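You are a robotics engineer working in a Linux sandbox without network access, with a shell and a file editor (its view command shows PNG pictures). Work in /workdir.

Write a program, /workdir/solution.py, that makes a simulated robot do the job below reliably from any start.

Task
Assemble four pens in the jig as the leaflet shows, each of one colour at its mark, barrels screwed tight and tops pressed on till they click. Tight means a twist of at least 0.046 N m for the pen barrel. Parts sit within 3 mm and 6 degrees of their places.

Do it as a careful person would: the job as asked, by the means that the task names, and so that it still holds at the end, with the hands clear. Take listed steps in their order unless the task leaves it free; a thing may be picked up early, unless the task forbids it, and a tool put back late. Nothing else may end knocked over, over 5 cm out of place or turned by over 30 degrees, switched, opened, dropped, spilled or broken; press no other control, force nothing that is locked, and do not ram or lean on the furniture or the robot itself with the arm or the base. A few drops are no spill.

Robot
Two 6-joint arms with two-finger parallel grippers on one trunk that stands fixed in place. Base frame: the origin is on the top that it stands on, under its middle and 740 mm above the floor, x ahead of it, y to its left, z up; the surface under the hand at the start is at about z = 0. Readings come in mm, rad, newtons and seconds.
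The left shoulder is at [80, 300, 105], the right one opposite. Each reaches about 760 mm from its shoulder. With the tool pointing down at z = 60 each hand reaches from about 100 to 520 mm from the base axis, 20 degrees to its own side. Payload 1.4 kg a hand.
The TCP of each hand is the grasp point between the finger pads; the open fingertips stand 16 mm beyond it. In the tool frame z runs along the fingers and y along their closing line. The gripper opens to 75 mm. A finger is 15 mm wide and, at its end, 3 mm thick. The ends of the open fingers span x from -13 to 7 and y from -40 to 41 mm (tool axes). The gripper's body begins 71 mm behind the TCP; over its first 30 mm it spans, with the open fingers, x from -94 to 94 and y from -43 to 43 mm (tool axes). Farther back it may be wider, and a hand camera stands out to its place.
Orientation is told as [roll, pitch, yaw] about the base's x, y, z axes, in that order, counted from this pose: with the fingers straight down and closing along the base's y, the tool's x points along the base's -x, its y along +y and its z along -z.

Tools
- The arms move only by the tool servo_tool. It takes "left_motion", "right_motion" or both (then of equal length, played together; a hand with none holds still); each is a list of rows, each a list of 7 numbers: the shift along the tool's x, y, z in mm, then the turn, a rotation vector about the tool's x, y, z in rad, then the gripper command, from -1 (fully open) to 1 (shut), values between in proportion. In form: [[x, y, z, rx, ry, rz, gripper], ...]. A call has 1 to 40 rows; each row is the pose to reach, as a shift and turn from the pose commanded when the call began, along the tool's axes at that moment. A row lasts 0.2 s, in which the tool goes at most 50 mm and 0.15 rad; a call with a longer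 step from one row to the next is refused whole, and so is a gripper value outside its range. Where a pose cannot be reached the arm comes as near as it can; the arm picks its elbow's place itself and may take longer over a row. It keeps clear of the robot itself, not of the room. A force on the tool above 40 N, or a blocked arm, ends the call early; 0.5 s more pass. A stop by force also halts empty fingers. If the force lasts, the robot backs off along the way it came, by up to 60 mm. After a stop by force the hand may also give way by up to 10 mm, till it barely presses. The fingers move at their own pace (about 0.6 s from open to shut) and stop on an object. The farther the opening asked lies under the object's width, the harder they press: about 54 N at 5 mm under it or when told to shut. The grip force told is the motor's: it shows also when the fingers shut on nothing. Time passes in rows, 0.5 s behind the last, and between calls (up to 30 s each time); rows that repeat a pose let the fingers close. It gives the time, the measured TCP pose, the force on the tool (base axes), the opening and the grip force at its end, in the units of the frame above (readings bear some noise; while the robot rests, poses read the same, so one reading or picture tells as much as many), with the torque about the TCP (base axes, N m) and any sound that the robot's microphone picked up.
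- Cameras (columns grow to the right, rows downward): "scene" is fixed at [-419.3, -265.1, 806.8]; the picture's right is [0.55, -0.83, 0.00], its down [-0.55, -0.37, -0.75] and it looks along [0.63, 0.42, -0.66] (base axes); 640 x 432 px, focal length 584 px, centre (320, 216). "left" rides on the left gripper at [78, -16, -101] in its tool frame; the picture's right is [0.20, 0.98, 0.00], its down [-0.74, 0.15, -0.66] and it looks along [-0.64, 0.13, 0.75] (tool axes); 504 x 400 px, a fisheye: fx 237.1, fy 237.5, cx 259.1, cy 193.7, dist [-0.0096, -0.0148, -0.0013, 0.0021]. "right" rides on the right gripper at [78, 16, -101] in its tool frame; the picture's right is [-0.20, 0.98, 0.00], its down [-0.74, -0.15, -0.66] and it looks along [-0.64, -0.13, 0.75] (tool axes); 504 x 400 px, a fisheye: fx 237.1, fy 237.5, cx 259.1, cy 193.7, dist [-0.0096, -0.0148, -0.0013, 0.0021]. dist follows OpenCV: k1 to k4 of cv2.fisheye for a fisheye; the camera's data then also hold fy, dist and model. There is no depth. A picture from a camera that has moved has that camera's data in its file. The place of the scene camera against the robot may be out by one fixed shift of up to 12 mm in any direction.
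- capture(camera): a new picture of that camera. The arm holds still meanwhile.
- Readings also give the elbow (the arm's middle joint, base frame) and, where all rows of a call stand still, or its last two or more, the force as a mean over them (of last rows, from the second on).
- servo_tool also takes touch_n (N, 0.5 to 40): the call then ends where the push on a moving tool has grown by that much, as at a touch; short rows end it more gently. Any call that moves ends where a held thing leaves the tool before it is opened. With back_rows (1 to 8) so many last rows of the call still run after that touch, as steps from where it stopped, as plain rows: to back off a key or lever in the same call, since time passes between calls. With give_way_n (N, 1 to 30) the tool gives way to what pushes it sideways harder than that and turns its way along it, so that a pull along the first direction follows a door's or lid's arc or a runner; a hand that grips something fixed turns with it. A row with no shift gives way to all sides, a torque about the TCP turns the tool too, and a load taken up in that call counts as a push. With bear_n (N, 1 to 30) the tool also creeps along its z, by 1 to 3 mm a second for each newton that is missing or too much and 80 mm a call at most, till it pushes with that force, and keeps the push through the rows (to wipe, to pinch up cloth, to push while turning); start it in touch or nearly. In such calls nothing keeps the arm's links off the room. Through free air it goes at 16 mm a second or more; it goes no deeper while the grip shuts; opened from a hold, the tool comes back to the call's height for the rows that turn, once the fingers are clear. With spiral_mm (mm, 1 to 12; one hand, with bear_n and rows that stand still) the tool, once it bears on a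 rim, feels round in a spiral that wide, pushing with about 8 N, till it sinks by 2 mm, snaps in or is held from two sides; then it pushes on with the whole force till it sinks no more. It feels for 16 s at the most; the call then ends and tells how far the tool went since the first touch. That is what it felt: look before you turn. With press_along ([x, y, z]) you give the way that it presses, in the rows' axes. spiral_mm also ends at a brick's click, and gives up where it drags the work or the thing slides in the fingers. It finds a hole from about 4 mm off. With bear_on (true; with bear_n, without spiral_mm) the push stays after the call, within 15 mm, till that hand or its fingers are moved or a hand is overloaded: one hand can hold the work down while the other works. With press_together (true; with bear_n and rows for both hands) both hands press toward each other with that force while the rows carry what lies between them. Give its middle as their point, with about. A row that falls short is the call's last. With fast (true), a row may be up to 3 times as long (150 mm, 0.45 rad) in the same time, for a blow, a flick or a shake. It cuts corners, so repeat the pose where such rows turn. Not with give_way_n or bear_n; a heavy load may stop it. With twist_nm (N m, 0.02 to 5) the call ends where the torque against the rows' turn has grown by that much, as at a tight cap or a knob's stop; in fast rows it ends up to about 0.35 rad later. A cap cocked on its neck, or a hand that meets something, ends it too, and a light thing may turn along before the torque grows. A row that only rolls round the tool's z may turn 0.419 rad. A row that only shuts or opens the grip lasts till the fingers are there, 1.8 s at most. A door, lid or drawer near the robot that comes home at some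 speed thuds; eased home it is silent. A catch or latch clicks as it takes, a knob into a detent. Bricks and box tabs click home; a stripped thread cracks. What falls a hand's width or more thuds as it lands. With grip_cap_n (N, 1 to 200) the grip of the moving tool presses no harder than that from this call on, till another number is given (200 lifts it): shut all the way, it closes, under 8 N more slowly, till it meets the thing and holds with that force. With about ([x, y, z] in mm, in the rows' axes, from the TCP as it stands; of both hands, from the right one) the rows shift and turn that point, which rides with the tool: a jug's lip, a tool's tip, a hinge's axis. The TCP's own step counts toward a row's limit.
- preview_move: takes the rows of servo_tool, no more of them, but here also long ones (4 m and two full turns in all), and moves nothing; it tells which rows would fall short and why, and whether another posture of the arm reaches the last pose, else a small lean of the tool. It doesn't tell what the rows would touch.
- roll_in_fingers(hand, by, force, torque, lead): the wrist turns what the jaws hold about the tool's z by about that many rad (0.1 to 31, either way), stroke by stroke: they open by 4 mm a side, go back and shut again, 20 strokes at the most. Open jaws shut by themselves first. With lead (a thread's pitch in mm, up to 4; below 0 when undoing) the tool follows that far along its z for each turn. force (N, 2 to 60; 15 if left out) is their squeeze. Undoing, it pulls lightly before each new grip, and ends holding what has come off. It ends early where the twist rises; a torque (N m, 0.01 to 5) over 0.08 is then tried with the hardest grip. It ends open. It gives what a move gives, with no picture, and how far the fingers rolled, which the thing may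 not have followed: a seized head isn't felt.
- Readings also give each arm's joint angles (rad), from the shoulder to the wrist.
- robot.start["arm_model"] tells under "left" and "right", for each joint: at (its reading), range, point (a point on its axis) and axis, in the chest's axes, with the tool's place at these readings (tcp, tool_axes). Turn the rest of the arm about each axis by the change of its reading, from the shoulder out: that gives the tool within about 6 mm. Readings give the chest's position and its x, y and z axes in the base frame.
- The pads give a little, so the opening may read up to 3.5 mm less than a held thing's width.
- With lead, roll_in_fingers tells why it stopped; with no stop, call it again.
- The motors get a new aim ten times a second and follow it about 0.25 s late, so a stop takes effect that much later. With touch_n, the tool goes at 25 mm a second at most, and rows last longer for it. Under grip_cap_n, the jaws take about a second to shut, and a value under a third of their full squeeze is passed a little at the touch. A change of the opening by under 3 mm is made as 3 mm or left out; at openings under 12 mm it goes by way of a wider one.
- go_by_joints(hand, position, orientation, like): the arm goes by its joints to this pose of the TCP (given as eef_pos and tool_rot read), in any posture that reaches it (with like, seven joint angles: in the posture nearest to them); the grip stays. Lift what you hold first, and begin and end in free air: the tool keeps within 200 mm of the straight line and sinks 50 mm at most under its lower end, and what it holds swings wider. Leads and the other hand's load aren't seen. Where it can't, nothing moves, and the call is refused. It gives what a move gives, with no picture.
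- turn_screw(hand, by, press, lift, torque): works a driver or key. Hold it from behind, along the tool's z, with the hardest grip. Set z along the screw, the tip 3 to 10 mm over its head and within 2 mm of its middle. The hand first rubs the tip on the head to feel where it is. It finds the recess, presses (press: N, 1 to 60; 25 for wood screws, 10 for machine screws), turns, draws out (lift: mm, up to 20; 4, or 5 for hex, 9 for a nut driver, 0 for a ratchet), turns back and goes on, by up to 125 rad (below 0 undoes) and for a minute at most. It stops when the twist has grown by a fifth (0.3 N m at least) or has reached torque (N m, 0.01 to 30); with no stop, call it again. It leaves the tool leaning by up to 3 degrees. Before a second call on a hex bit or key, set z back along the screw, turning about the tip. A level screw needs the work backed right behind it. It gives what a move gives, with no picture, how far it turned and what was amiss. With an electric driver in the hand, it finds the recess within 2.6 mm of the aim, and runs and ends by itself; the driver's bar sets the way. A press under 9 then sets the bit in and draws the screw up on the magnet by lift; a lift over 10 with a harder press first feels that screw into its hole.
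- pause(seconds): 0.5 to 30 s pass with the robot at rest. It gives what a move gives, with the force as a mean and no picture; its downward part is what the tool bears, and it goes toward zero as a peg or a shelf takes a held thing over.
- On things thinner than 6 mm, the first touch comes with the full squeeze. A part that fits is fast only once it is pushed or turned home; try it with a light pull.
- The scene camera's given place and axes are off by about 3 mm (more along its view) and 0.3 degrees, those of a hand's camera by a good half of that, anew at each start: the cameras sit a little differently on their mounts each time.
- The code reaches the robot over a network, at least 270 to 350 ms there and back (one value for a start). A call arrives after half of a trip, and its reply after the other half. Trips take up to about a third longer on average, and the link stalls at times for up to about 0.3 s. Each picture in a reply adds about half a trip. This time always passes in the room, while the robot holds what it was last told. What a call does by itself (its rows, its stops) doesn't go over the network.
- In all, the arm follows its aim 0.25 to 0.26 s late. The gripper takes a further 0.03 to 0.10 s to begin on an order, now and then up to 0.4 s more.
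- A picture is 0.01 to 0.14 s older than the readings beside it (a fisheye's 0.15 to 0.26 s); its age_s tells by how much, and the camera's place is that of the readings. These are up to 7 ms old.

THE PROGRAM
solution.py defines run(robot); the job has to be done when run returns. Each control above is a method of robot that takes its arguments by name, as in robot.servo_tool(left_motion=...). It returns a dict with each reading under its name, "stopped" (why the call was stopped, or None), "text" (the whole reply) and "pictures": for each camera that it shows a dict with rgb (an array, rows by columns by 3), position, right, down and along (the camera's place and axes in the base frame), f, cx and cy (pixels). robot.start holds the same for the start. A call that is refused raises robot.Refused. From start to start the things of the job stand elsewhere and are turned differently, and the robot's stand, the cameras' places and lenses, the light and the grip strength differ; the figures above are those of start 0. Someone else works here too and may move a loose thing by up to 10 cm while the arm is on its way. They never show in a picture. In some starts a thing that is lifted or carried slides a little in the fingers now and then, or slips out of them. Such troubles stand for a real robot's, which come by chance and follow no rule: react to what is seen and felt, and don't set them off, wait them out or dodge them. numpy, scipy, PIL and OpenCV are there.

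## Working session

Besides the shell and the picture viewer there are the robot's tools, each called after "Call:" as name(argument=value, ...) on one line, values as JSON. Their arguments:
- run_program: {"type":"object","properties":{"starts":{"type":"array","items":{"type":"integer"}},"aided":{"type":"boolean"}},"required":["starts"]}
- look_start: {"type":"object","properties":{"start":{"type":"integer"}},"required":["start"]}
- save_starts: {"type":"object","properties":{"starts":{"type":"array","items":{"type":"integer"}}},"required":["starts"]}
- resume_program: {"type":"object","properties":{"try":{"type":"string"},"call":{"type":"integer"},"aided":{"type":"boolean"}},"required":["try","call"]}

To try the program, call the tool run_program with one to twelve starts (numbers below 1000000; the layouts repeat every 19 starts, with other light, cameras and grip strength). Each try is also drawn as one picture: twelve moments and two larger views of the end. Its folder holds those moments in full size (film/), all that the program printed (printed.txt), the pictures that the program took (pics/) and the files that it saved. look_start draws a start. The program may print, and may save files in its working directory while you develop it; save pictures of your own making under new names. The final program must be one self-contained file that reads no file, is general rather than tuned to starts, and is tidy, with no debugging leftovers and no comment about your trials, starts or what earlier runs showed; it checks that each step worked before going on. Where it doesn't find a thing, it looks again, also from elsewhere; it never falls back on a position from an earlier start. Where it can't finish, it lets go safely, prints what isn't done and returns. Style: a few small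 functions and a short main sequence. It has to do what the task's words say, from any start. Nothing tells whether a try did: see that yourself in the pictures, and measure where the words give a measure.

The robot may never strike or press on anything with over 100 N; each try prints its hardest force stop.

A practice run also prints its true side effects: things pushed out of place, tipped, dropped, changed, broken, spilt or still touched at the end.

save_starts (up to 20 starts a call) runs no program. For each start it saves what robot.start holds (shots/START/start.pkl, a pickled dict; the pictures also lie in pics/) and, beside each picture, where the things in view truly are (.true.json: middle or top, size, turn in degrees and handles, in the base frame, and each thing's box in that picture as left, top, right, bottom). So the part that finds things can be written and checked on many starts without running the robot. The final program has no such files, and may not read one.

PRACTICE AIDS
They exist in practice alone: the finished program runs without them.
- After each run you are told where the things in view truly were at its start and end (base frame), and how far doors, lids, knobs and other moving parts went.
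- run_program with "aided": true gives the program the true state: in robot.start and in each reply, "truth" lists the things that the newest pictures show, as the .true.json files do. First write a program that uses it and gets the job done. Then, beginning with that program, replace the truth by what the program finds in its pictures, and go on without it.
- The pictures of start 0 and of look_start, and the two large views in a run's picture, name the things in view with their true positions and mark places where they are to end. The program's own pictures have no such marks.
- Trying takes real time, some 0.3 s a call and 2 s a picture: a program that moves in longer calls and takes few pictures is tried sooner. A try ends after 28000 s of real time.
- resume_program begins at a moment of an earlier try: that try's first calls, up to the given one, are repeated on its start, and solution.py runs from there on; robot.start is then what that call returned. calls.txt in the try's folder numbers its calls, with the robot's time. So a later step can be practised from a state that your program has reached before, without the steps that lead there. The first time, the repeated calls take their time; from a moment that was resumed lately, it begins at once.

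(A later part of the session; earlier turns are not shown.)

```bash
sed -n 460,880p /workdir/solution.py
```

```text
        joints = self.inverse(pose, joints)
        if not np.isfinite(joints).all():
            raise Trouble(f"the {self.side} arm cannot reach that far")
        return np.clip(joints - self.offset, self.limits[0] + 0.03, self.limits[1] - 0.03)

    @staticmethod
    def camera_pose(picture):
        return frame_of(picture["position"], [picture[k] for k in ("right", "down", "along")])

    def listen(self, reply):
        self.heard += "".join(line for line in reply.get("text", "").splitlines() if line.startswith("heard"))
        return reply

    def read(self, reply):
        self.reply = self.listen(reply)
        turn = Rotation.from_euler("xyz", reply[self.side + "_tool_rot"]).as_rotvec()
        self.joints = self.inverse(frame(reply[self.side + "_eef_pos"], turn) @ FINGERS_DOWN,
                                   np.array(reply[self.side + "_joint angles"])[self.used])
        self.width = reply[self.side + "_grip_width"]

    @property
    def pose(self):
        return self.forward(self.joints + self.offset)[0]

    @property
    def aimed_pose(self):
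        return self.forward(self.aim + self.offset)[0]

    def view(self):
        picture = self.listen(self.robot.capture(camera=self.side))["pictures"][self.side]
        view = View(picture, self.pose @ self.mount, Body("hand", "black", hand_shape(self.width), self.pose))
        view.arm, view.joints = self, self.joints
        return view

    def looseness(self, view):
        """The freedom of a view, and of what its hand holds, through the joints' offsets."""
        twists = self.forward(view.joints + self.offset)[1]
        return Freedom([view, view.hand] + [self.held] * bool(self.held), twists * self.doubt)

    def learn(self, view):
        self.offset = self.inverse(view.hand.pose, view.joints + self.offset) - view.joints

    def calibrate(self, views):
        """Finds the camera's place on the hand from the outline of the open fingers."""
        hand = Body("hand", "black", hand_shape(OPEN), np.eye(4))
        seen = [View(view.picture, self.mount, hand) for view in views]
        fit(seen, [hand], [], [play_of(seen, self.mount, [2] * 3, [0.002] * 3)], (10, 7, 4, 3, 2))
        self.mount = seen[0].pose
        for view in views:
            view.pose = view.hand.pose @ self.mount

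    def play(self, commands, **options):
        """Runs through joint commands, one a row."""
        commands = np.clip(commands, self.limits[0] + 0.01, self.limits[1] - 0.01)
        for batch in np.split(commands, range(40, len(commands), 40)):
            poses = [self.forward(joints)[0] for joints in batch]
            steps = [inv(self.command) @ pose for pose in poses]
            rows = [np.r_[s[:3, 3], turn_of(s), 1 - 2 * self.opening / OPEN].tolist() for s in steps]
            try:
                self.read(self.robot.servo_tool(**{self.side + "_motion": rows}, **options))
            except self.robot.Refused as refusal:
                self.resync()
                raise Trouble(str(refusal)) from refusal
            self.command, self.aim = poses[-1], batch[-1]
            if self.reply["stopped"] or "out of reach" in self.reply["text"]:
                self.resync()
                raise Trouble(f"the {self.side} arm did not get through: {self.reply['stopped'] or 'out of reach'}")

    def resync(self):
        """After a move that did not go as told, the command is taken to be where the arm is."""
        self.command, self.aim, self.settled = self.forward(self.joints)[0], self.joints, 0

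    def through(self, poses):
        """Joint commands for a series of true poses."""
        path = [self.aim]
        for pose in poses:
            path.append(self.reach(pose, path[-1] + self.offset))
        return path[1:]

    def line(self, pose, pace=25, swing=0.08):
        """Joint commands along the straight line to a true pose, in steps of mm and rad."""
        start = self.aimed_pose
        step = inv(start) @ pose
        count = int(max(norm(step[:3, 3]) / pace, norm(turn_of(step)) / swing)) + 1
        return self.through(start @ frame(step[:3, 3] * share, turn_of(step) * share)
                            for share in np.arange(1, count + 1) / count)

    def arc(self, pose):
        """Joint commands that go evenly to a true pose; they stay within the joints' limits."""
        goal = self.reach(pose)
        twists = self.forward(self.aim)[1]
        sweep = abs(goal - self.aim)
        reach = norm(twists[:, 3:] + np.cross(twists[:, :3], self.command[:3, 3]), axis=1)
        count = int(max(sweep @ reach / 36, norm(sweep) / 0.07)) + 1
        return list(np.linspace(self.aim, goal, count + 1)[1:])

    def lead(self, path):
        """A path's commands, each ahead by as much as the moving joints trail."""
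        steps = np.diff([self.aim] + path, axis=0)
        pace = abs(steps).max(1, keepdims=True) + 1e-4
        return list(path + 0.75 * abs(FRICTION) * np.clip(steps / pace * 10, -1, 1))

    def move(self, path, shake=0.0, rest=2):
        commands = self.lead(path)
        commands += commands[-1:] * rest
        self.play([q + FRICTION * shake * (-1) ** (k // 2) for k, q in enumerate(commands)] + path[-1:])

    def settle(self, path, swings=12):
        """Follows a path and ends in a dying shake, which works the joints' friction off."""
        sizes = np.linspace(1.3, 0.6, swings) * (-1) ** np.arange(swings)
        self.play(self.lead(path) + [path[-1] + FRICTION * size for size in np.repeat(sizes, 2)] + path[-1:])
        self.settled += 1
        self.command = self.forward(self.aim + (self.joints - self.aim) / min(self.settled, 2))[0]

    def grip(self, opening, force=200):
        """Opens the fingers, or shuts them and waits till they press."""
        self.opening = opening
        for _ in range(3):
            self.play([self.aim] * (3 if opening else 9), grip_cap_n=force)
            if opening or self.reply[self.side + "_gripper_force"] > 3:
                return

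    def lift(self, height, pace):
        self.move(self.line(frame(height * Z) @ self.aimed_pose, pace), rest=1)

    def roll(self, pose, swing, opening, force=200):
        """Sets the fingers, then rolls the tool to a pose. Returns the twist that holds the last joint back."""
        self.opening = opening
        path = self.line(pose, swing=swing)
        commands = self.lead(path)
        early = list(commands + WRIST_LAG * np.diff([self.aim] + path, axis=0))
        self.play([self.aim] * (2 if opening else 6) + early + commands[-1:] * 4, fast=True, grip_cap_n=force)
        self.aim = path[-1]
        return (STIFFNESS * (self.aim - self.joints) * np.sign(path[-1] - path[0]))[5] / 1000

    def press(self, joints, force):
        """From a posture, bears straight down on the pads' middle with so many newtons."""
        pose, twists = self.forward(joints + self.offset)
        lever = (twists[:, 3:] + np.cross(twists[:, :3], (pose @ PINCH)[:3, 3]))[:, 2]
        goal = joints - force * lever / STIFFNESS
        self.play(list(np.linspace(self.aim, goal, 6)[1:]) + [goal] * 3)

    def heading(self, pose):
        """The compass direction from the arm's base to a pose."""
        return bearing(pose[:3, 3] - self.pivots[0])

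    def raised(self, pose, height):
        """The tool over a pose at some height, leaning out as far as it must to get there."""
        axis = frame(turn=Z * self.heading(pose))[:3, 1]
        choices = []
        for lean in np.arange(0, 0.9, 0.04):
            above = frame(turn=-axis * lean) @ pose
            above[:3, 3] = *pose[:2, 3], max(height, pose[2, 3])
            choices.append((self.margin(above), above))
            if choices[-1][0] > 0.06:
                break
        return max(choices, key=first)[1]

    def travel(self, pose, height):
        """Up to a height, over, and down to a pose."""
        start = self.aimed_pose
        for stop in self.raised(start, height), self.raised(pose, height), pose:
            if not np.allclose(stop, self.aimed_pose, atol=0.02):
                self.move(self.arc(stop), rest=1)


# ---------------------------------------------------------------- finding things

# Where the left hand looks from (x, y, z, heading); the right one does so mirrored.
VIEWPOINTS = [(205, 105, 160, 0), (195, 200, 165, 0), (215, 320, 165, 0), (270, 170, 160, -0.6),
              (280, 80, 160, 0), (280, 260, 170, 0), (175, 120, 160, 0), (290, 350, 170, -0.2)]
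ROOM = 230  # kept between the two hands
CROSSING = 240  # how far a hand may go over to the other one's side


def patches(view, colour):
    """The middles of a colour's patches."""
    _, _, stats, middles = cv2.connectedComponentsWithStats((view.labels == colour).astype(np.uint8))
    return middles[1:][stats[1:, cv2.CC_STAT_AREA] >= 20]


def make_row(kind, pose, colours):
    """A rack or the jig, followed by the four things in it."""
    pitch, foot, _ = ROWS[kind]
    return [Body("fixture", "black", FIXTURES[kind], pose)] + [
        Body(kind, colour, SHAPES[kind], pose @ frame((pitch * (k - 1.5), 0, foot)))
        for k, colour in enumerate(colours)]


def row_guesses(view, kind):
    """Rows that a blue, a red and a green patch at the right spacing may belong to."""
    pitch, _, height = ROWS[kind]
    spots = [view.drop(patches(view, k), height)[:, :2] @ (1, 1j) for k in range(3)]
    for trio in itertools.product(*[s[(abs(s) < 650) & (s.real > 50)] for s in spots]):
        trio = np.array(trio)
        for slots in itertools.permutations(range(4), 3):
            places = pitch * (np.array(slots) - 1.5)
            spread = places - places.mean()
            direction = spread @ trio / (spread @ spread)
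            middle = trio.mean() - direction * places.mean()
            forward = -direction.imag if kind == "mark" else direction.real
            if forward > 0 and abs(abs(direction) - 1) < 0.2 and abs(middle + direction * places - trio).max() < 6:
                colours = [COLOURS[slots.index(k)] if k in slots else "black" for k in range(4)]
                yield make_row(kind, frame((middle.real, middle.imag, 0), Z * np.angle(direction)), colours)


def likeness(view, row):
    """How well a row, moved within the camera's doubt, matches the picture: 0 to 1."""
    freedom = play_of(row, row[0].pose, (3, 3, 10), (0.03, 0.05, 0.03))
    align([view], row[1:], row, freedom)
    support = fit([view], row[1:], row, [freedom], (4, 2))
    counts = np.bincount(view.features(row[1:], row, outline=True)[2], minlength=4)
    shares = [support[body] / max(count, 15) * view.overlap(body, row) for body, count in zip(row[1:], counts)]
    centre = row[0].pose[:3, 3]
    level = frame(centre - (centre - view.pose[:3, 3]) * centre[2] / (centre[2] - view.pose[2, 3]),
                  Z * bearing(row[0].pose[:, 0])) @ inv(row[0].pose)
    for body in row:
        body.pose = level @ body.pose
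    return np.mean(shares) * (min(shares) > 0.08)


def sightings(view, kinds):
    """The rows that a view may show, each with its likeness."""
    guesses = [row for kind in kinds for row in row_guesses(view, kind)
               if norm((row[0].pose - view.pose)[:2, 3]) < 300]
    return [(score, row) for row in guesses if (score := likeness(view, row)) > 0.2]


def best_rows(guesses):
    """The likeliest choice of one row of each kind, no two in the same place."""
    kinds, places, best = list(ROWS), [], {}
    for score, row in sorted(guesses, key=first, reverse=True):
        places.append(row[0].pose)
        place = next(k for k, pose in enumerate(places)
                     if (abs(apply(inv(pose), row[0].pose[:3, 3])[:2]) < (120, 36)).all())
        best.setdefault((kinds.index(row[1].kind), place), (score, row))
    scores = np.zeros((len(kinds), len(places)))
    for cell, (score, _) in best.items():
        scores[cell] = score
    return {kinds[cell[0]]: best[cell][1] for cell in zip(*linear_sum_assignment(-scores)) if cell in best}


def match(views, part, pose, bodies):
    """How well some views show a part at a pose: 0 to 1."""
    near = [body for body in bodies if body is not part and norm((body.pose - pose)[:2, 3]) < 130]
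    return np.mean([view.overlap(Body(part.kind, part.colour, part.solids, pose), near) for view in views])


def find_hold(view, views, bodies):
    """Looks for a held part where it may have slid or tipped in the fingers; returns the play that it has there."""
    part = view.arm.held
    slid = max(range(-12, 13, 3), key=lambda d: match(views, part, part.pose @ frame(d * Z), bodies) - abs(d) / 200)
    part.pose = part.pose @ frame(slid * Z)
    freedom = play_of([part], view.hand.pose @ PINCH, (1, 0.3, 1.5), (0.015, 0.05, 0.02))
    align(views, [part], bodies, freedom)
    return freedom


class Bench:
    """Both arms, and where everything is as far as the pictures have told."""

    def __init__(self, robot):
        self.arms = [Arm(robot, "left"), Arm(robot, "right")]
        self.rows = {}
        self.pens = {colour: [] for colour in COLOURS}
        self.wobbles = {colour: [] for colour in COLOURS}
        self.views, self.support = [], {}

    @property
    def bodies(self):
        return [body for row in self.rows.values() for body in row]

    @property
    def landmarks(self):
        held = [arm.held for arm in self.arms]
        return [body for body in self.bodies if body not in held]

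    def part(self, kind, colour):
        return next(body for body in self.rows[kind][1:] if body.colour == colour)

    def socket(self, colour):
        """The pose of the socket behind a colour's mark, at the height of the table."""
        return self.part("mark", colour).pose @ frame((0, 28.8, -ROWS["mark"][1]))

    def other(self, arm):
        return self.arms[arm is self.arms[0]]

    def holder(self, part):
        return next((arm for arm in self.arms if arm.held is part), None)

    def at_pen(self, part):
        return norm((part.pose - self.socket(part.colour))[:2, 3]) < 15

    def by_distance(self, pose):
        return sorted(self.arms, key=lambda arm: norm(pose[:2, 3] - arm.pivots[0, :2]))

    def clearance(self, arm):
        """The height at which a hand, with what it holds, passes over everything."""
        tops = [apply(body.pose, solid.points)[:, 2].max() for body in self.landmarks for solid in body.solids]
        return max(tops, default=120) + 20 + (norm(arm.hold[:3, 3]) if arm.held else 18)

    def has_room(self, pose, opening, part):
        """Whether a hand at a pose is clear of the fixtures, and well clear of all parts but one."""
        hand = Body("hand", "black", hand_shape(opening), pose)
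        return all(hand.gap(body) > 4 * (body.kind != "fixture") for body in self.landmarks if body is not part)

    def stand_by(self, arm, pose):
        """Sets a hand beside a place, out of the other's way, with its camera on that place."""
        x, y, z = pose[:3, 3]
        spot = np.array([min(x + 20, 300), y + ROOM * arm.outward, np.clip(z + 50, self.clearance(arm), 190)])
        if norm(spot - arm.aimed_pose[:3, 3]) > 15:
            arm.travel(frame(spot) @ attitude(-0.55 * arm.outward, 0.35), self.clearance(arm))

    def park(self, arm):
        arm.travel(frame((240, 280 * arm.outward, 190)) @ attitude(0, 0.3), self.clearance(arm))

    def go(self, arm, pose):
        """Takes a hand over everything to a pose; the other one makes room first."""
        other = self.other(arm)
        if (other.aimed_pose[1, 3] - pose[1, 3]) * other.outward < ROOM - 15:
            self.stand_by(other, frame((280, *pose[1:3, 3])))
        arm.travel(pose, self.clearance(arm))

    def survey(self):
        """Finds the jig and the racks, looking from more places while any is missing."""
        views = []
        for number, (x, y, z, heading) in enumerate(VIEWPOINTS):
            for arm in self.arms:
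                self.go(arm, frame((x, y * arm.outward, z)) @ attitude(heading * arm.outward, 0.2))
                views.append(arm.view())
                arm.calibrate([view for view in views if view.arm is arm])
            if number >= 2 and self.chart(views):
                self.find_hexagons(views)
                return self.centre(views)
        raise Trouble("could not find the jig and all four racks")

    def chart(self, views):
        """Ties the views together by the rows that they share, adding each row as it comes up."""
        rough = best_rows([guess for view in views for guess in sightings(view, ROWS)])
        self.rows = {}
        for number, view in enumerate(views * 2):
            view.hand.pose = view.arm.forward(view.joints + view.arm.offset)[0]
            view.pose = view.hand.pose @ view.arm.mount
            if self.rows:
                align([view], self.bodies, self.bodies, view.arm.looseness(view))
                fit([view], self.bodies, self.bodies, [view.arm.looseness(view)])
            guesses = [(score, row) for score, row in sightings(view, [kind for kind in rough if kind not in self.rows])
                       if norm((row[0].pose - rough[row[1].kind][0].pose)[:2, 3]) < 40]
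            self.rows.update(best_rows(guesses))
            if self.rows:
                self.adjust(views[:number + 1])
                view.arm.learn(view)
                view.arm.doubt = 0.02
        scores = sorted(self.borne_out(row, views) for row in self.rows.values())
        return len(scores) == len(ROWS) and scores[1] > 0.5

    def borne_out(self, row, views):
        """How well the best view shows a row as it is charted; the thin refills never show well."""
        return max(np.mean([match([view], part, part.pose, self.bodies) for part in row[1:]]) for view in views)

    def adjust(self, views):
        rows = [play_of(row, row[0].pose, (10, 10, 0), (0, 0, 0.05)) for row in self.rows.values()]
        leans = [play_of([part], part.pose, (0.3, 0.3, 0), (0.02, 0.02, 0)) for part in self.rows.get("refill", [])[1:]]
        fit(views, self.bodies, self.bodies, [v.arm.looseness(v) for v in views] + rows + leans, (7, 5, 3, 2))

    def find_hexagons(self, views):
        """How each grip is turned shows in its width from different sides."""
        for grip in self.rows.get("grip", [])[1:]:
            start, results = grip.pose, []
            for angle in np.radians(np.arange(0, 60, 12)):
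                grip.pose = start @ frame(turn=Z * angle)
                freedom = play_of([grip], grip.pose, (0.3, 0.3, 0), (0, 0, 0.2))
                results.append((fit(views, [grip], self.bodies, [freedom], (2, 2))[grip], grip.pose))
            grip.pose = max(results, key=first)[1]

    def centre(self, views):
        """Shifts the whole map to where each arm's joint offsets come out most alike in all views."""
        def shift(x):
            return frame((x[0], x[1], 0), Z * x[2] / 300)

        def misfit(x):
            offsets = [np.array([arm.inverse(shift(x) @ v.hand.pose, v.joints) - v.joints
                                 for v in views if v.arm is arm]) for arm in self.arms]
            return np.concatenate([(o - 0.9 * o.mean(0)).ravel() for o in offsets])

        best = shift(least_squares(misfit, np.ones(3), diff_step=0.01).x)
        for thing in self.bodies + views + [view.hand for view in views]:
            thing.pose = best @ thing.pose
        for view in views:
            view.arm.learn(view)
            view.arm.doubt = 0.012

    def seat(self, part, height):
        """Notes that a part is in its pen, which has some play in its socket, as the part has in the pen."""
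        pen, socket = self.pens[part.colour], self.socket(part.colour)
        base = pen[0].pose if pen else socket
        part.pose = base @ upright(Z * (height - base[2, 3]), bearing((inv(base) @ part.pose)[:, 0]))
        if part not in pen:
            pen.append(part)
        if len(pen) == 1:
            self.wobbles[part.colour] = [play_of(pen, socket @ frame(20 * Z), (0.3, 0.3, 0), (0.025, 0.025, 0))]
        else:
            lean = 0.025 if part.kind == "refill" else 0.012
            self.wobbles[part.colour][1:] = [play_of([part], part.pose, (0.2, 0.2, 0), (lean, lean, 0))]

    def unseat(self, part, rise):
        self.pens[part.colour].remove(part)
        del self.wobbles[part.colour][-1]
        part.pose = frame(rise * Z) @ part.pose

    def look(self, arms, colour, loose=()):
        """Takes a picture with each arm; updates the arms, what they hold, the pens and the loose freedoms."""
        views = [arm.view() for arm in arms]
        bodies = self.bodies + [view.hand for view in views]
        holders = [view for view in views if view.arm.held]
        for view in holders:
            view.arm.held.pose = view.hand.pose @ view.arm.hold
        freedoms = [view.arm.looseness(view) for view in views]
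        for view, freedom in zip(views, freedoms):
            align([view], [body for body in self.landmarks if body.kind != "fixture"], bodies, freedom)
        if len(self.pens[colour]) > 1:
```

```bash
sed -n 880,1280p /workdir/solution.py
```

```text
        if len(self.pens[colour]) > 1:
            for wobble in self.wobbles[colour]:
                align(views, self.pens[colour], bodies, wobble)
        for view in holders:
            freedoms.append(find_hold(view, views, bodies))
        self.support = fit(views, self.bodies, bodies, [*freedoms, *sum(self.wobbles.values(), []), *loose])
        for view in views:
            view.arm.learn(view)
        for view in holders:
            view.arm.hold = inv(view.hand.pose) @ view.arm.held.pose
        self.views = views


# ---------------------------------------------------------------- the job

# pinch, nose (the end that goes in first): heights on the part. width, squeeze: of the grasp.
# summit (of the pen so far), mouth (what the nose goes into), seat (the part's foot when in): heights over the table.
# slack: the difference in height that tells in from out. symmetry: the turn after which the part fits again.
# headings: of the hand at the rack, turned inward; the best first.
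Recipe = namedtuple("Recipe", "pinch nose width squeeze summit mouth seat slack symmetry headings")
RECIPES = {
    "grip": Recipe(42, 0, 12.5, 25, 34, 34, 4, 5, np.pi / 3, (0.6, 1.65, -0.45)),
    "refill": Recipe(86, 0, 4.7, 20, 64, 64, 18, 5, 0.01, (0.5, 0, 1, -0.3, -0.5)),
    "barrel": Recipe(59, 0, 12.8, 25, 116, 64, 59, 2.7, 0.01, (0.7, 1.2, 0.2, 1.7)),
    "top": Recipe(41.5, 22, 12.0, 50, 126, 126, 96.5, 3.5, 2 * np.pi, (1.22, 1.57, 1.92)),
}
HOVER = 14  # of a part's foot over its pen, on arrival
AJAR = 36  # the fingers' opening round a part
SCREWED_SEAT = 56
TIGHT = 0.055  # N m more than a free turn takes; the task asks for 0.046


def turned(pose, hold, heading, symmetry):
    """A part's pose, turned by whole symmetries till the hand that holds it points nearest to heading."""
    now = bearing(-(pose @ inv(hold))[:3, 0])
    return pose @ frame(turn=Z * symmetry * np.round(wrap(heading - now) / symmetry))


def on_axis(bench, colour, height):
    """An upright pose on a pen's axis, turned as the parts are to be. Only a refill's free end is a guide."""
    socket = bench.socket(colour)
    guide = [socket, *(part.pose for part in bench.pens[colour] if part.kind != "refill" or height > 90)][-1]
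    return upright(apply(guide, Z * (height - guide[2, 3])), bearing(socket[:, 1]))


def carrying(bench, arm, part, height, hold=None):
    """The tool's pose that puts the held part's nose on its pen's axis at some height."""
    recipe, place = RECIPES[part.kind], on_axis(bench, part.colour, height)
    hold = arm.hold if hold is None else hold
    return turned(place, hold, arm.heading(place), recipe.symmetry) @ frame(-Z * recipe.nose) @ inv(hold)


def plan_grasps(bench, part):
    """Arms, each with a pose on the part from which it reaches the pen too; the nearest and least leaning first."""
    recipe, start = RECIPES[part.kind], upright(part.point(0), bearing(part.pose[:, 0]))

    def gets_away(arm, grasp):
        return arm.margin(arm.raised(grasp, bench.clearance(arm) + recipe.pinch - 10)) > 0.03

    def choices(arm, heading):
        for tilt in np.arange(0.1, 0.85, 0.04):
            hold = PINCH @ inv(attitude(heading * (part.kind == "top"), tilt)) @ frame(-Z * recipe.pinch)
            grasp = turned(start, hold, heading, recipe.symmetry) @ inv(hold)
            end = carrying(bench, arm, part, recipe.summit + recipe.nose + HOVER, hold)
            cramp = max(0.09 - min(map(arm.margin, (grasp, frame(35 * Z) @ grasp, end))), 0)
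            if cramp < 0.05 and bench.has_room(grasp, AJAR, part) and gets_away(arm, grasp):
                far = max(norm(pose[:2, 3] - arm.pivots[0, :2]) for pose in (grasp, end))
                yield tilt + far / 500 + 20 * cramp, frame(-apply(start, Z * recipe.pinch)) @ grasp
                if not cramp:
                    return

    plans = []
    for arm, (rank, inward) in itertools.product(bench.arms, enumerate(recipe.headings)):
        if start[1, 3] * arm.outward > -CROSSING:
            best = sorted(choices(arm, -arm.outward * inward), key=first)[:1]
            plans += [(cost + 0.15 * rank, arm, grasp) for cost, grasp in best]
    if not plans:
        raise Trouble("it is out of reach")
    return [plan[1:] for plan in sorted(plans, key=first)]


def approach(bench, arm, part, grasp, pinch):
    """Brings the open fingers round a part. grasp is the tool's pose about the point to pinch."""
    def goal():
        return frame(part.point(pinch)) @ grasp

    seated = part in bench.pens[part.colour]
    loose = [] if seated else [play_of([part], part.pose, (0.5, 0.5, 0), (0.01, 0.01, 0))]
    arm.opening = AJAR
    bench.go(arm, arm.raised(goal(), goal()[2, 3] + 35))
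    for tries in range(11):
        bench.look([arm, bench.other(arm)] if seated else [arm], part.colour, loose)
        if bench.support[part] < 5:
            raise Trouble("it is not where it was seen")
        if (abs(apply(inv(arm.pose), goal()[:3, 3])) < np.add((1.7, 0.35, 1.5), tries ** 2 / 200)).all():
            return
        arm.settle(arm.line(goal(), 6))
    raise Trouble("the hand does not come to rest at it")


def check_hold(arm, part):
    if abs(arm.width - RECIPES[part.kind].width) > 2:
        arm.held = None
        raise Trouble("it is not in the fingers")


def take(arm, part, force):
    """Shuts the fingers on a part; on a top softly at first, as a knock from one finger would turn its clip."""
    arm.hold = inv(arm.pose) @ part.pose
    arm.hold[1, 3] -= apply(arm.hold, Z * RECIPES[part.kind].pinch)[1]
    if part.kind == "top":
        arm.grip(RECIPES["top"].width + 5)
        arm.grip(0, 3.5)
    arm.grip(0, force)
    check_hold(arm, part)


def let_go(arm):
    arm.grip(AJAR)
    arm.held = None
    arm.lift(30, 8)


def at_thread(bench, part):
    """Whether a barrel is down at its grip. Lifted far from there, it might take the grip along."""
    return part.kind == "barrel" and bench.at_pen(part) and part.point(0)[2] < RECIPES["barrel"].mouth + 15


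def draw_out(bench, arm, part):
    """Lifts a held part straight out of its rack or its pen."""
    if not bench.at_pen(part):
        arm.lift(36, 6)
    elif not at_thread(bench, part):
        arm.lift(RECIPES[part.kind].summit + HOVER - part.point(0)[2], 5)


def pick(bench, part, attempt):
    """Takes a part from its rack, or from a pen where it sits badly; returns the arm that holds it."""
    recipe, plans = RECIPES[part.kind], plan_grasps(bench, part)
    arm, grasp = plans[attempt % len(plans)]
    approach(bench, arm, part, grasp, recipe.pinch)
    take(arm, part, recipe.squeeze)
    arm.held = part
    draw_out(bench, arm, part)
    check_hold(arm, part)
    return arm


def nose(arm, part):
    return apply(arm.pose @ arm.hold, Z * RECIPES[part.kind].nose)


def line_up(bench, arm, part, mouth):
    """Hovers the held part's nose just over what it goes into, at that height."""
    def miss():
        return norm((nose(arm, part) - on_axis(bench, part.colour, mouth)[:3, 3])[:2])

    for tries in range(6):
        for _ in range(3):
            arm.settle(arm.line(carrying(bench, arm, part, mouth + 6), 8))
            if miss() < 1.1:
                break
        check_hold(arm, part)
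        bench.look([arm, bench.other(arm)], part.colour)
        if miss() < 1.4 + 0.3 * tries:
            return
    raise Trouble("the hand does not come to rest over its pen")


def lower(bench, arm, part, height, pace, **manner):
    """Moves the nose along the pen's axis toward a height; returns the height that it gets to."""
    arm.move(arm.line(carrying(bench, arm, part, height), pace), **manner)
    check_hold(arm, part)
    return nose(arm, part)[2]


def feel(bench, arm, part, height):
    """Rubs the nose round on the rim that it bears on, out and back in a spiral, so that it can drop in."""
    pose, steps = carrying(bench, arm, part, height) @ arm.hold, np.arange(61)
    shifts = np.interp(steps, (0, 36, 60), (0.3, 2.5, 0)) * np.exp(1j * steps * np.pi / 4)
    twists = 0.2 * np.sin(steps * np.pi / 10)
    arm.move(arm.through(frame((shift.real, shift.imag, 0)) @ pose @ frame(turn=Z * twist) @ inv(arm.hold)
                         for shift, twist in zip(shifts, twists)), shake=0.8)


def enter(bench, arm, part, mouth):
    """Eases the nose into what lies at a height, and tells whether it went in."""
    def sinks():
        return lower(bench, arm, part, mouth - 9, 1.5) < mouth - RECIPES[part.kind].slack

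    line_up(bench, arm, part, mouth)
    if not sinks():
        feel(bench, arm, part, mouth - 6)
        return sinks()
    return True


def lead_in(bench, arm, part):
    """Brings a barrel down over the refill, or a top's clip down beside the barrel."""
    recipe = RECIPES[part.kind]
    if part.kind == "barrel":
        if not enter(bench, arm, part, recipe.summit):
            raise Trouble("it does not go over the refill")
        lower(bench, arm, part, recipe.mouth + 14, 4)
    if part.kind == "top":
        aside = frame(2 * -part.pose[:3, 1] * (1, 1, 0))
        arm.settle(arm.line(aside @ carrying(bench, arm, part, recipe.mouth + recipe.nose + 6)))
        arm.move(arm.line(aside @ carrying(bench, arm, part, recipe.mouth + 8), 3))


def slide_home(bench, arm, part):
    """Slides a part down to its seat, jiggling it; a grip is twisted till its hexagon takes."""
    recipe = RECIPES[part.kind]
    bottom = recipe.seat + recipe.nose
    if recipe.mouth > bottom + 24:
        lower(bench, arm, part, bottom + 14, 4)
    lower(bench, arm, part, bottom - 4, 1.5, shake=0.6, rest=6)
    for angle in (0, 0.1, -0.1, 0.25, -0.25, 0.5, -0.5) if part.kind == "grip" else ():
        if nose(arm, part)[2] > bottom + 3:
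            pose = carrying(bench, arm, part, bottom - 4) @ arm.hold @ frame(turn=Z * angle) @ inv(arm.hold)
            arm.move(arm.line(pose, swing=0.03), shake=1, rest=10)
    return click(bench, arm, part) if part.kind == "top" else nose(arm, part)[2] < bottom + recipe.slack


def set_upright(bench, arm, top):
    """Brings a gripped top, and with it the pen, over the middle of the socket, which has some play."""
    socket = bench.socket(top.colour)
    goal = upright(apply(socket, Z * RECIPES["top"].seat), bearing(socket[:, 1])) @ inv(arm.hold)
    for _ in range(4):
        arm.settle(arm.line(goal))
        if norm((arm.pose - goal)[:2, 3]) < 0.7:
            return


def click(bench, arm, top):
    """Presses a top harder and harder till it is heard to snap in."""
    posture = arm.joints
    for force in (14, 22, 28, 34, 38):
        arm.press(posture, force)
        if "snap" in arm.heard:
            break
    arm.press(posture, 0)
    if "snap" in arm.heard:
        set_upright(bench, arm, top)
    return "snap" in arm.heard


def insert(bench, arm, part):
    recipe, far = RECIPES[part.kind], not at_thread(bench, part)
    if far:
        bench.go(arm, carrying(bench, arm, part, recipe.summit + recipe.nose + HOVER))
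        check_hold(arm, part)
    bench.stand_by(bench.other(arm), on_axis(bench, part.colour, recipe.summit))
    bench.look([arm, bench.other(arm)], part.colour)
    if far:
        lead_in(bench, arm, part)
    for _ in range(3):
        if enter(bench, arm, part, recipe.mouth) and slide_home(bench, arm, part):
            return let_go(arm)
        lower(bench, arm, part, recipe.mouth + 7, 3)
    raise Trouble("it does not go in")


def sits(bench, part):
    """Whether a part is seen to sit in its pen. One that stands too high is noted as loose there."""
    recipe, pen = RECIPES[part.kind], bench.pens[part.colour]
    if part not in pen and bench.at_pen(part) and not bench.holder(part):
        bench.seat(part, recipe.seat)
        bench.look(bench.by_distance(part.pose), part.colour)
        score, rise = max((match(bench.views, part, frame(up * Z) @ part.pose, bench.bodies), up)
                          for up in range(0, 24, 2))
        snapped = any("snap" in arm.heard for arm in bench.arms)
        if not (snapped if part.kind == "top" else score > 0.3 and rise < recipe.slack):
            bench.unseat(part, rise)
    return part in pen


def add(bench, part, attempt):
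    if not sits(bench, part):
        for arm in bench.arms:
            arm.heard = ""
        insert(bench, bench.holder(part) or pick(bench, part, attempt), part)
        if not sits(bench, part):
            raise Trouble("it does not sit right")


def screw(bench, barrel, attempt):
    """Turns a barrel down in strokes, till the fingers slip on it at more than the twist that is asked.

    The first strokes tell what a free turn takes; if it may be tight already, they are made with open fingers."""
    socket, idle = bench.socket(barrel.colour), 4 * (attempt > 0)

    def grasp(roll, height):
        return frame(apply(socket, Z * height)) @ attitude(arm.heading(socket) + roll, tilt) @ inv(PINCH)

    for tilt, arm in itertools.product(np.arange(0, 0.4, 0.04), bench.by_distance(socket)):
        if arm.margin(grasp(0, 109)) > 0.07:
            break
    bench.park(bench.other(arm))
    approach(bench, arm, barrel, attitude(arm.heading(socket), tilt) @ inv(PINCH), 50)
    twists = []
    for stroke in range(-idle, 16):
        arm.roll(grasp(1.45, 109), 0.26, 32)
        squeeze = np.interp(stroke, (6, 7, 12), (28, 42, 54))
        twists.append(arm.roll(grasp(-1.45, 106), 0.2, 32 * (stroke < 0), squeeze))
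        spare = np.interp(stroke, (8, 13), (0.03, 0))
        tight = stroke >= 8 and np.mean(twists[-3:]) - np.median(twists[:5]) > TIGHT + spare
        if tight:
            break
    arm.roll(grasp(0, 109), 0.26, AJAR)
    bench.seat(barrel, SCREWED_SEAT)
    if not tight:
        raise Trouble("it does not get tight")


def cap(bench, top, attempt):
    """Fits a top; as the push leaves the pen leaning, takes it again lightly and sets it upright."""
    add(bench, top, attempt)
    plans = plan_grasps(bench, top)
    arm, grasp = plans[attempt // 2 % len(plans)]
    bench.stand_by(bench.other(arm), top.pose)
    approach(bench, arm, top, grasp, RECIPES["top"].pinch)
    take(arm, top, 15)
    set_upright(bench, arm, top)
    let_go(arm)
    bench.look([arm, bench.other(arm)], top.colour)
    place = apply(bench.socket(top.colour), Z * top.point(30)[2])
    if norm((top.point(30) - place)[:2]) > 1.6 + 0.15 * attempt:
        raise Trouble("its pen leans")


def back_off(bench):
    """After trouble, draws a held part out of its pen and lets go of anything else in the fingers."""
    for arm in bench.arms:
        if arm.held:
            arm.held.pose = arm.pose @ arm.hold
        if not arm.opening and (not arm.held or at_thread(bench, arm.held) or "snap" in arm.heard):
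            let_go(arm)
        elif arm.held:
            draw_out(bench, arm, arm.held)


def put_back(bench, arm, place):
    """Stands the held part in its rack again."""
    try:
        bench.go(arm, frame(40 * Z) @ place @ inv(arm.hold))
        for _ in range(2):
            bench.look([arm], arm.held.colour)
            arm.settle(arm.line(frame(36 * Z) @ place @ inv(arm.hold)))
        arm.move(arm.line(place @ inv(arm.hold), 1.5), shake=1, rest=8)
    finally:
        arm.held.pose = place
        let_go(arm)


def persist(step, bench, part):
    """Tries a step a few times and tells whether it worked."""
    place = part.pose
    for attempt in range(6):
        try:
            step(bench, part, attempt)
            return True
        except Trouble as trouble:
            print(f"{part}: {trouble}")
            with suppress(Trouble):
                back_off(bench)
    if bench.holder(part):
        with suppress(Trouble):
            put_back(bench, bench.holder(part), place)
    return False


def assemble(bench):
    """The leaflet's steps, each for all four pens. Returns the pens that got stuck, with the step."""
    stuck = {}
    for step, kind in (add, "grip"), (add, "refill"), (add, "barrel"), (screw, "barrel"), (cap, "top"):
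        rack = bench.rows[kind][0].pose
        for colour in sorted(COLOURS, key=lambda colour: -norm((bench.socket(colour) - rack)[:2, 3])):
            if colour not in stuck and not persist(step, bench, bench.part(kind, colour)):
                stuck[colour] = f"{'tightening' if step is screw else 'fitting'} its {kind}"
    return stuck


def run(robot):
    bench = Bench(robot)
    try:
        bench.survey()
        stuck = assemble(bench)
    except Trouble as trouble:
        stuck = dict.fromkeys(COLOURS, f"the start: {trouble}")
    for arm in bench.arms:
        arm.opening = OPEN
        with suppress(Trouble):
            bench.park(arm)
    for colour, step in stuck.items():
        print(f"Not done: the {colour} pen, from {step}")
    if not stuck:
        print("All four pens are assembled.")
```

```bash
cd /workdir/runs/027_start508; ls; cat printed.txt | head -30; grep -n "left the tool" calls.txt | head; wc -l calls.txt; ls pics | grep png | tr '\n' ' '
```

```text
calls.txt
film
film.png
pics
printed.txt
solution.py
red refill: the left arm did not get through: stopped in row 11 (left hand): the held thing left the tool; the commanded pose is now the measured one
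red refill: it is not in the fingers
red refill: it is not where it was seen
red refill: it is not where it was seen
red refill: it is not where it was seen
red refill: it is not where it was seen
Not done: the red pen, from fitting its refill
659 calls.txt
000_left.png 000_right.png 000_scene.png 004_left.png 010_right.png 012_left.png 015_right.png 017_left.png 020_right.png 025_left.png 028_left.png 037_left.png 039_right.png 042_left.png 043_right.png 051_right.png 052_left.png 058_left.png 061_left.png 063_left.png 072_left.png 073_right.png 077_left.png 078_right.png 081_left.png 082_right.png 089_right.png 090_left.png 095_left.png 097_left.png 106_left.png 107_right.png 109_left.png 110_right.png 117_left.png 118_right.png 123_left.png 125_left.png 128_left.png 137_left.png 138_right.png 141_left.png 143_right.png 149_left.png 150_right.png 155_left.png 157_left.png 160_left.png 162_left.png 172_left.png 173_right.png 177_left.png 178_right.png 184_right.png 185_left.png 190_left.png 192_left.png 194_left.png 196_left.png 205_left.png 206_right.png 209_left.png 210_right.png 216_right.png 217_left.png 222_left.png 224_left.png 239_left.png 247_right.png 251_right.png 259_left.png 261_left.png 266_left.png 268_left.png 270_left.png 280_left.png 281_right.png 283_left.png 284_right.png 286_left.png 287_right.png 293_left.png 294_right.png 299_right.png 301_right.png 303_right.png 305_right.png 307_right.png 320_right.png 321_left.png 323_right.png 324_left.png 327_right.png 328_left.png 333_right.png 334_left.png 343_left.png 344_right.png 348_right.png 350_right.png 352_right.png 354_right.png 364_right.png 365_left.png 368_right.png 369_left.png 374_right.png 375_left.png 383_right.png 384_left.png 388_right.png 391_right.png 400_right.png 401_left.png 404_right.png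 405_left.png 407_right.png 408_left.png 414_right.png 415_left.png 423_right.png 424_left.png 432_left.png 433_right.png 435_left.png 436_right.png 438_left.png 439_right.png 441_left.png 442_right.png 470_right.png 471_left.png 473_right.png 474_left.png 476_right.png 477_left.png 505_right.png 506_left.png 508_right.png 509_left.png 511_right.png 512_left.png 536_right.png 538_right.png 540_right.png 555_right.png 556_left.png 560_right.png 561_left.png 570_left.png 571_right.png 579_left.png 580_right.png 582_left.png 583_right.png 592_left.png 593_right.png 597_right.png 599_right.png 614_right.png 615_left.png 620_right.png 621_left.png 623_right.png 624_left.png 626_right.png 627_left.png 636_right.png 637_left.png 641_right.png 642_left.png 645_right.png 646_left.png 648_right.png 649_left.png 658_right.png 659_left.png 663_right.png 665_right.png 667_right.png 669_right.png 671_right.png 683_right.png 684_left.png 688_right.png 689_left.png 698_right.png 699_left.png 703_right.png 704_left.png 706_right.png 707_left.png 714_right.png 715_left.png 
```

View /workdir/runs/027_start508/film.png

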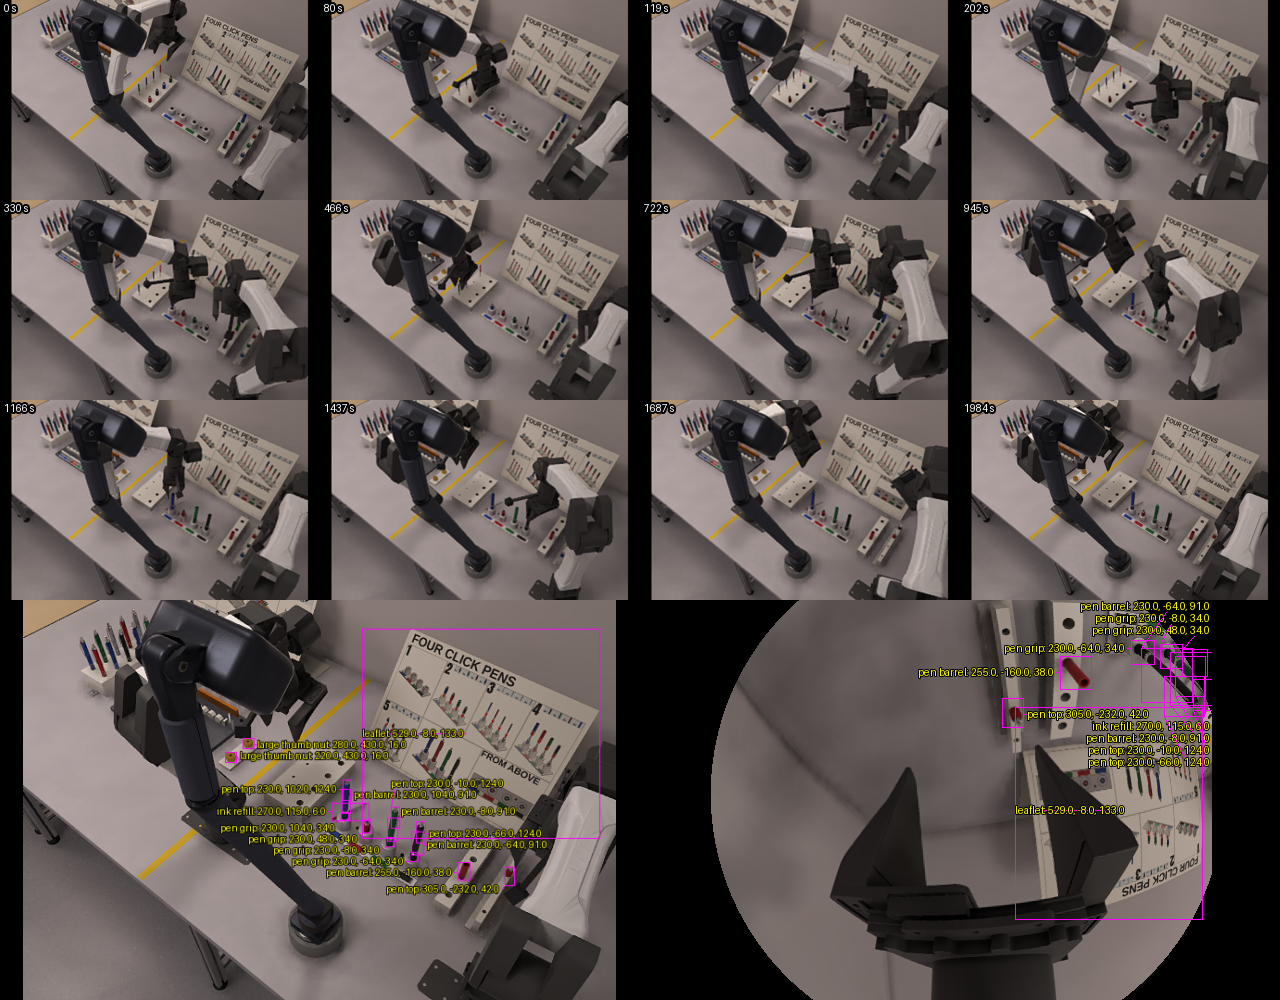

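```bash
cd /workdir/runs/027_start508; sed -n 195,245p calls.txt | cut -c1-200; python3 - <<'E'
from PIL import Image, ImageDraw
fs=['222_left','224_left','239_left','247_right','251_right','259_left','280_left','281_right']
S=Image.new('RGB',(504*4,800))
for k,f in enumerate(fs):
    im=Image.open(f'pics/{f}.png').convert('RGB'); ImageDraw.Draw(im).text((5,5),f,fill=(255,255,0)); S.paste(im,(504*(k%4),400*(k//4)))
S.save('/tmp/a.png')
E
```

```text
195 549.9 s servo_tool
196 552.0 s servo_tool
197 559.1 s servo_tool
198 563.6 s servo_tool
199 565.2 s servo_tool
200 565.5 s capture
201 572.1 s servo_tool
202 579.1 s servo_tool
203 581.4 s servo_tool
204 584.2 s servo_tool
205 590.2 s servo_tool
206 591.7 s servo_tool
207 592.0 s capture
208 599.2 s servo_tool
209 602.4 s servo_tool
210 603.9 s servo_tool
211 604.2 s capture
212 611.1 s servo_tool
213 615.7 s servo_tool
214 618.2 s servo_tool
215 620.4 s servo_tool
216 625.7 s servo_tool
217 627.3 s servo_tool
218 627.6 s capture
219 635.2 s servo_tool
220 635.5 s capture
221 638.8 s servo_tool
222 642.9 s servo_tool
223 645.5 s servo_tool
224 645.8 s capture
225 653.2 s servo_tool
226 653.5 s capture
227 659.9 s servo_tool
228 660.2 s capture
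229 663.2 s servo_tool
230 665.9 s servo_tool
231 669.5 s servo_tool
232 672.9 s servo_tool
233 675.6 s servo_tool
234 678.0 s servo_tool
235 680.0 s servo_tool
236 682.5 s servo_tool
237 682.8 s capture
238 683.3 s capture
239 690.3 s servo_tool
240 690.6 s capture
241 691.1 s capture
242 698.1 s servo_tool
243 698.4 s capture
244 698.9 s capture
245 703.5 s servo_tool
```

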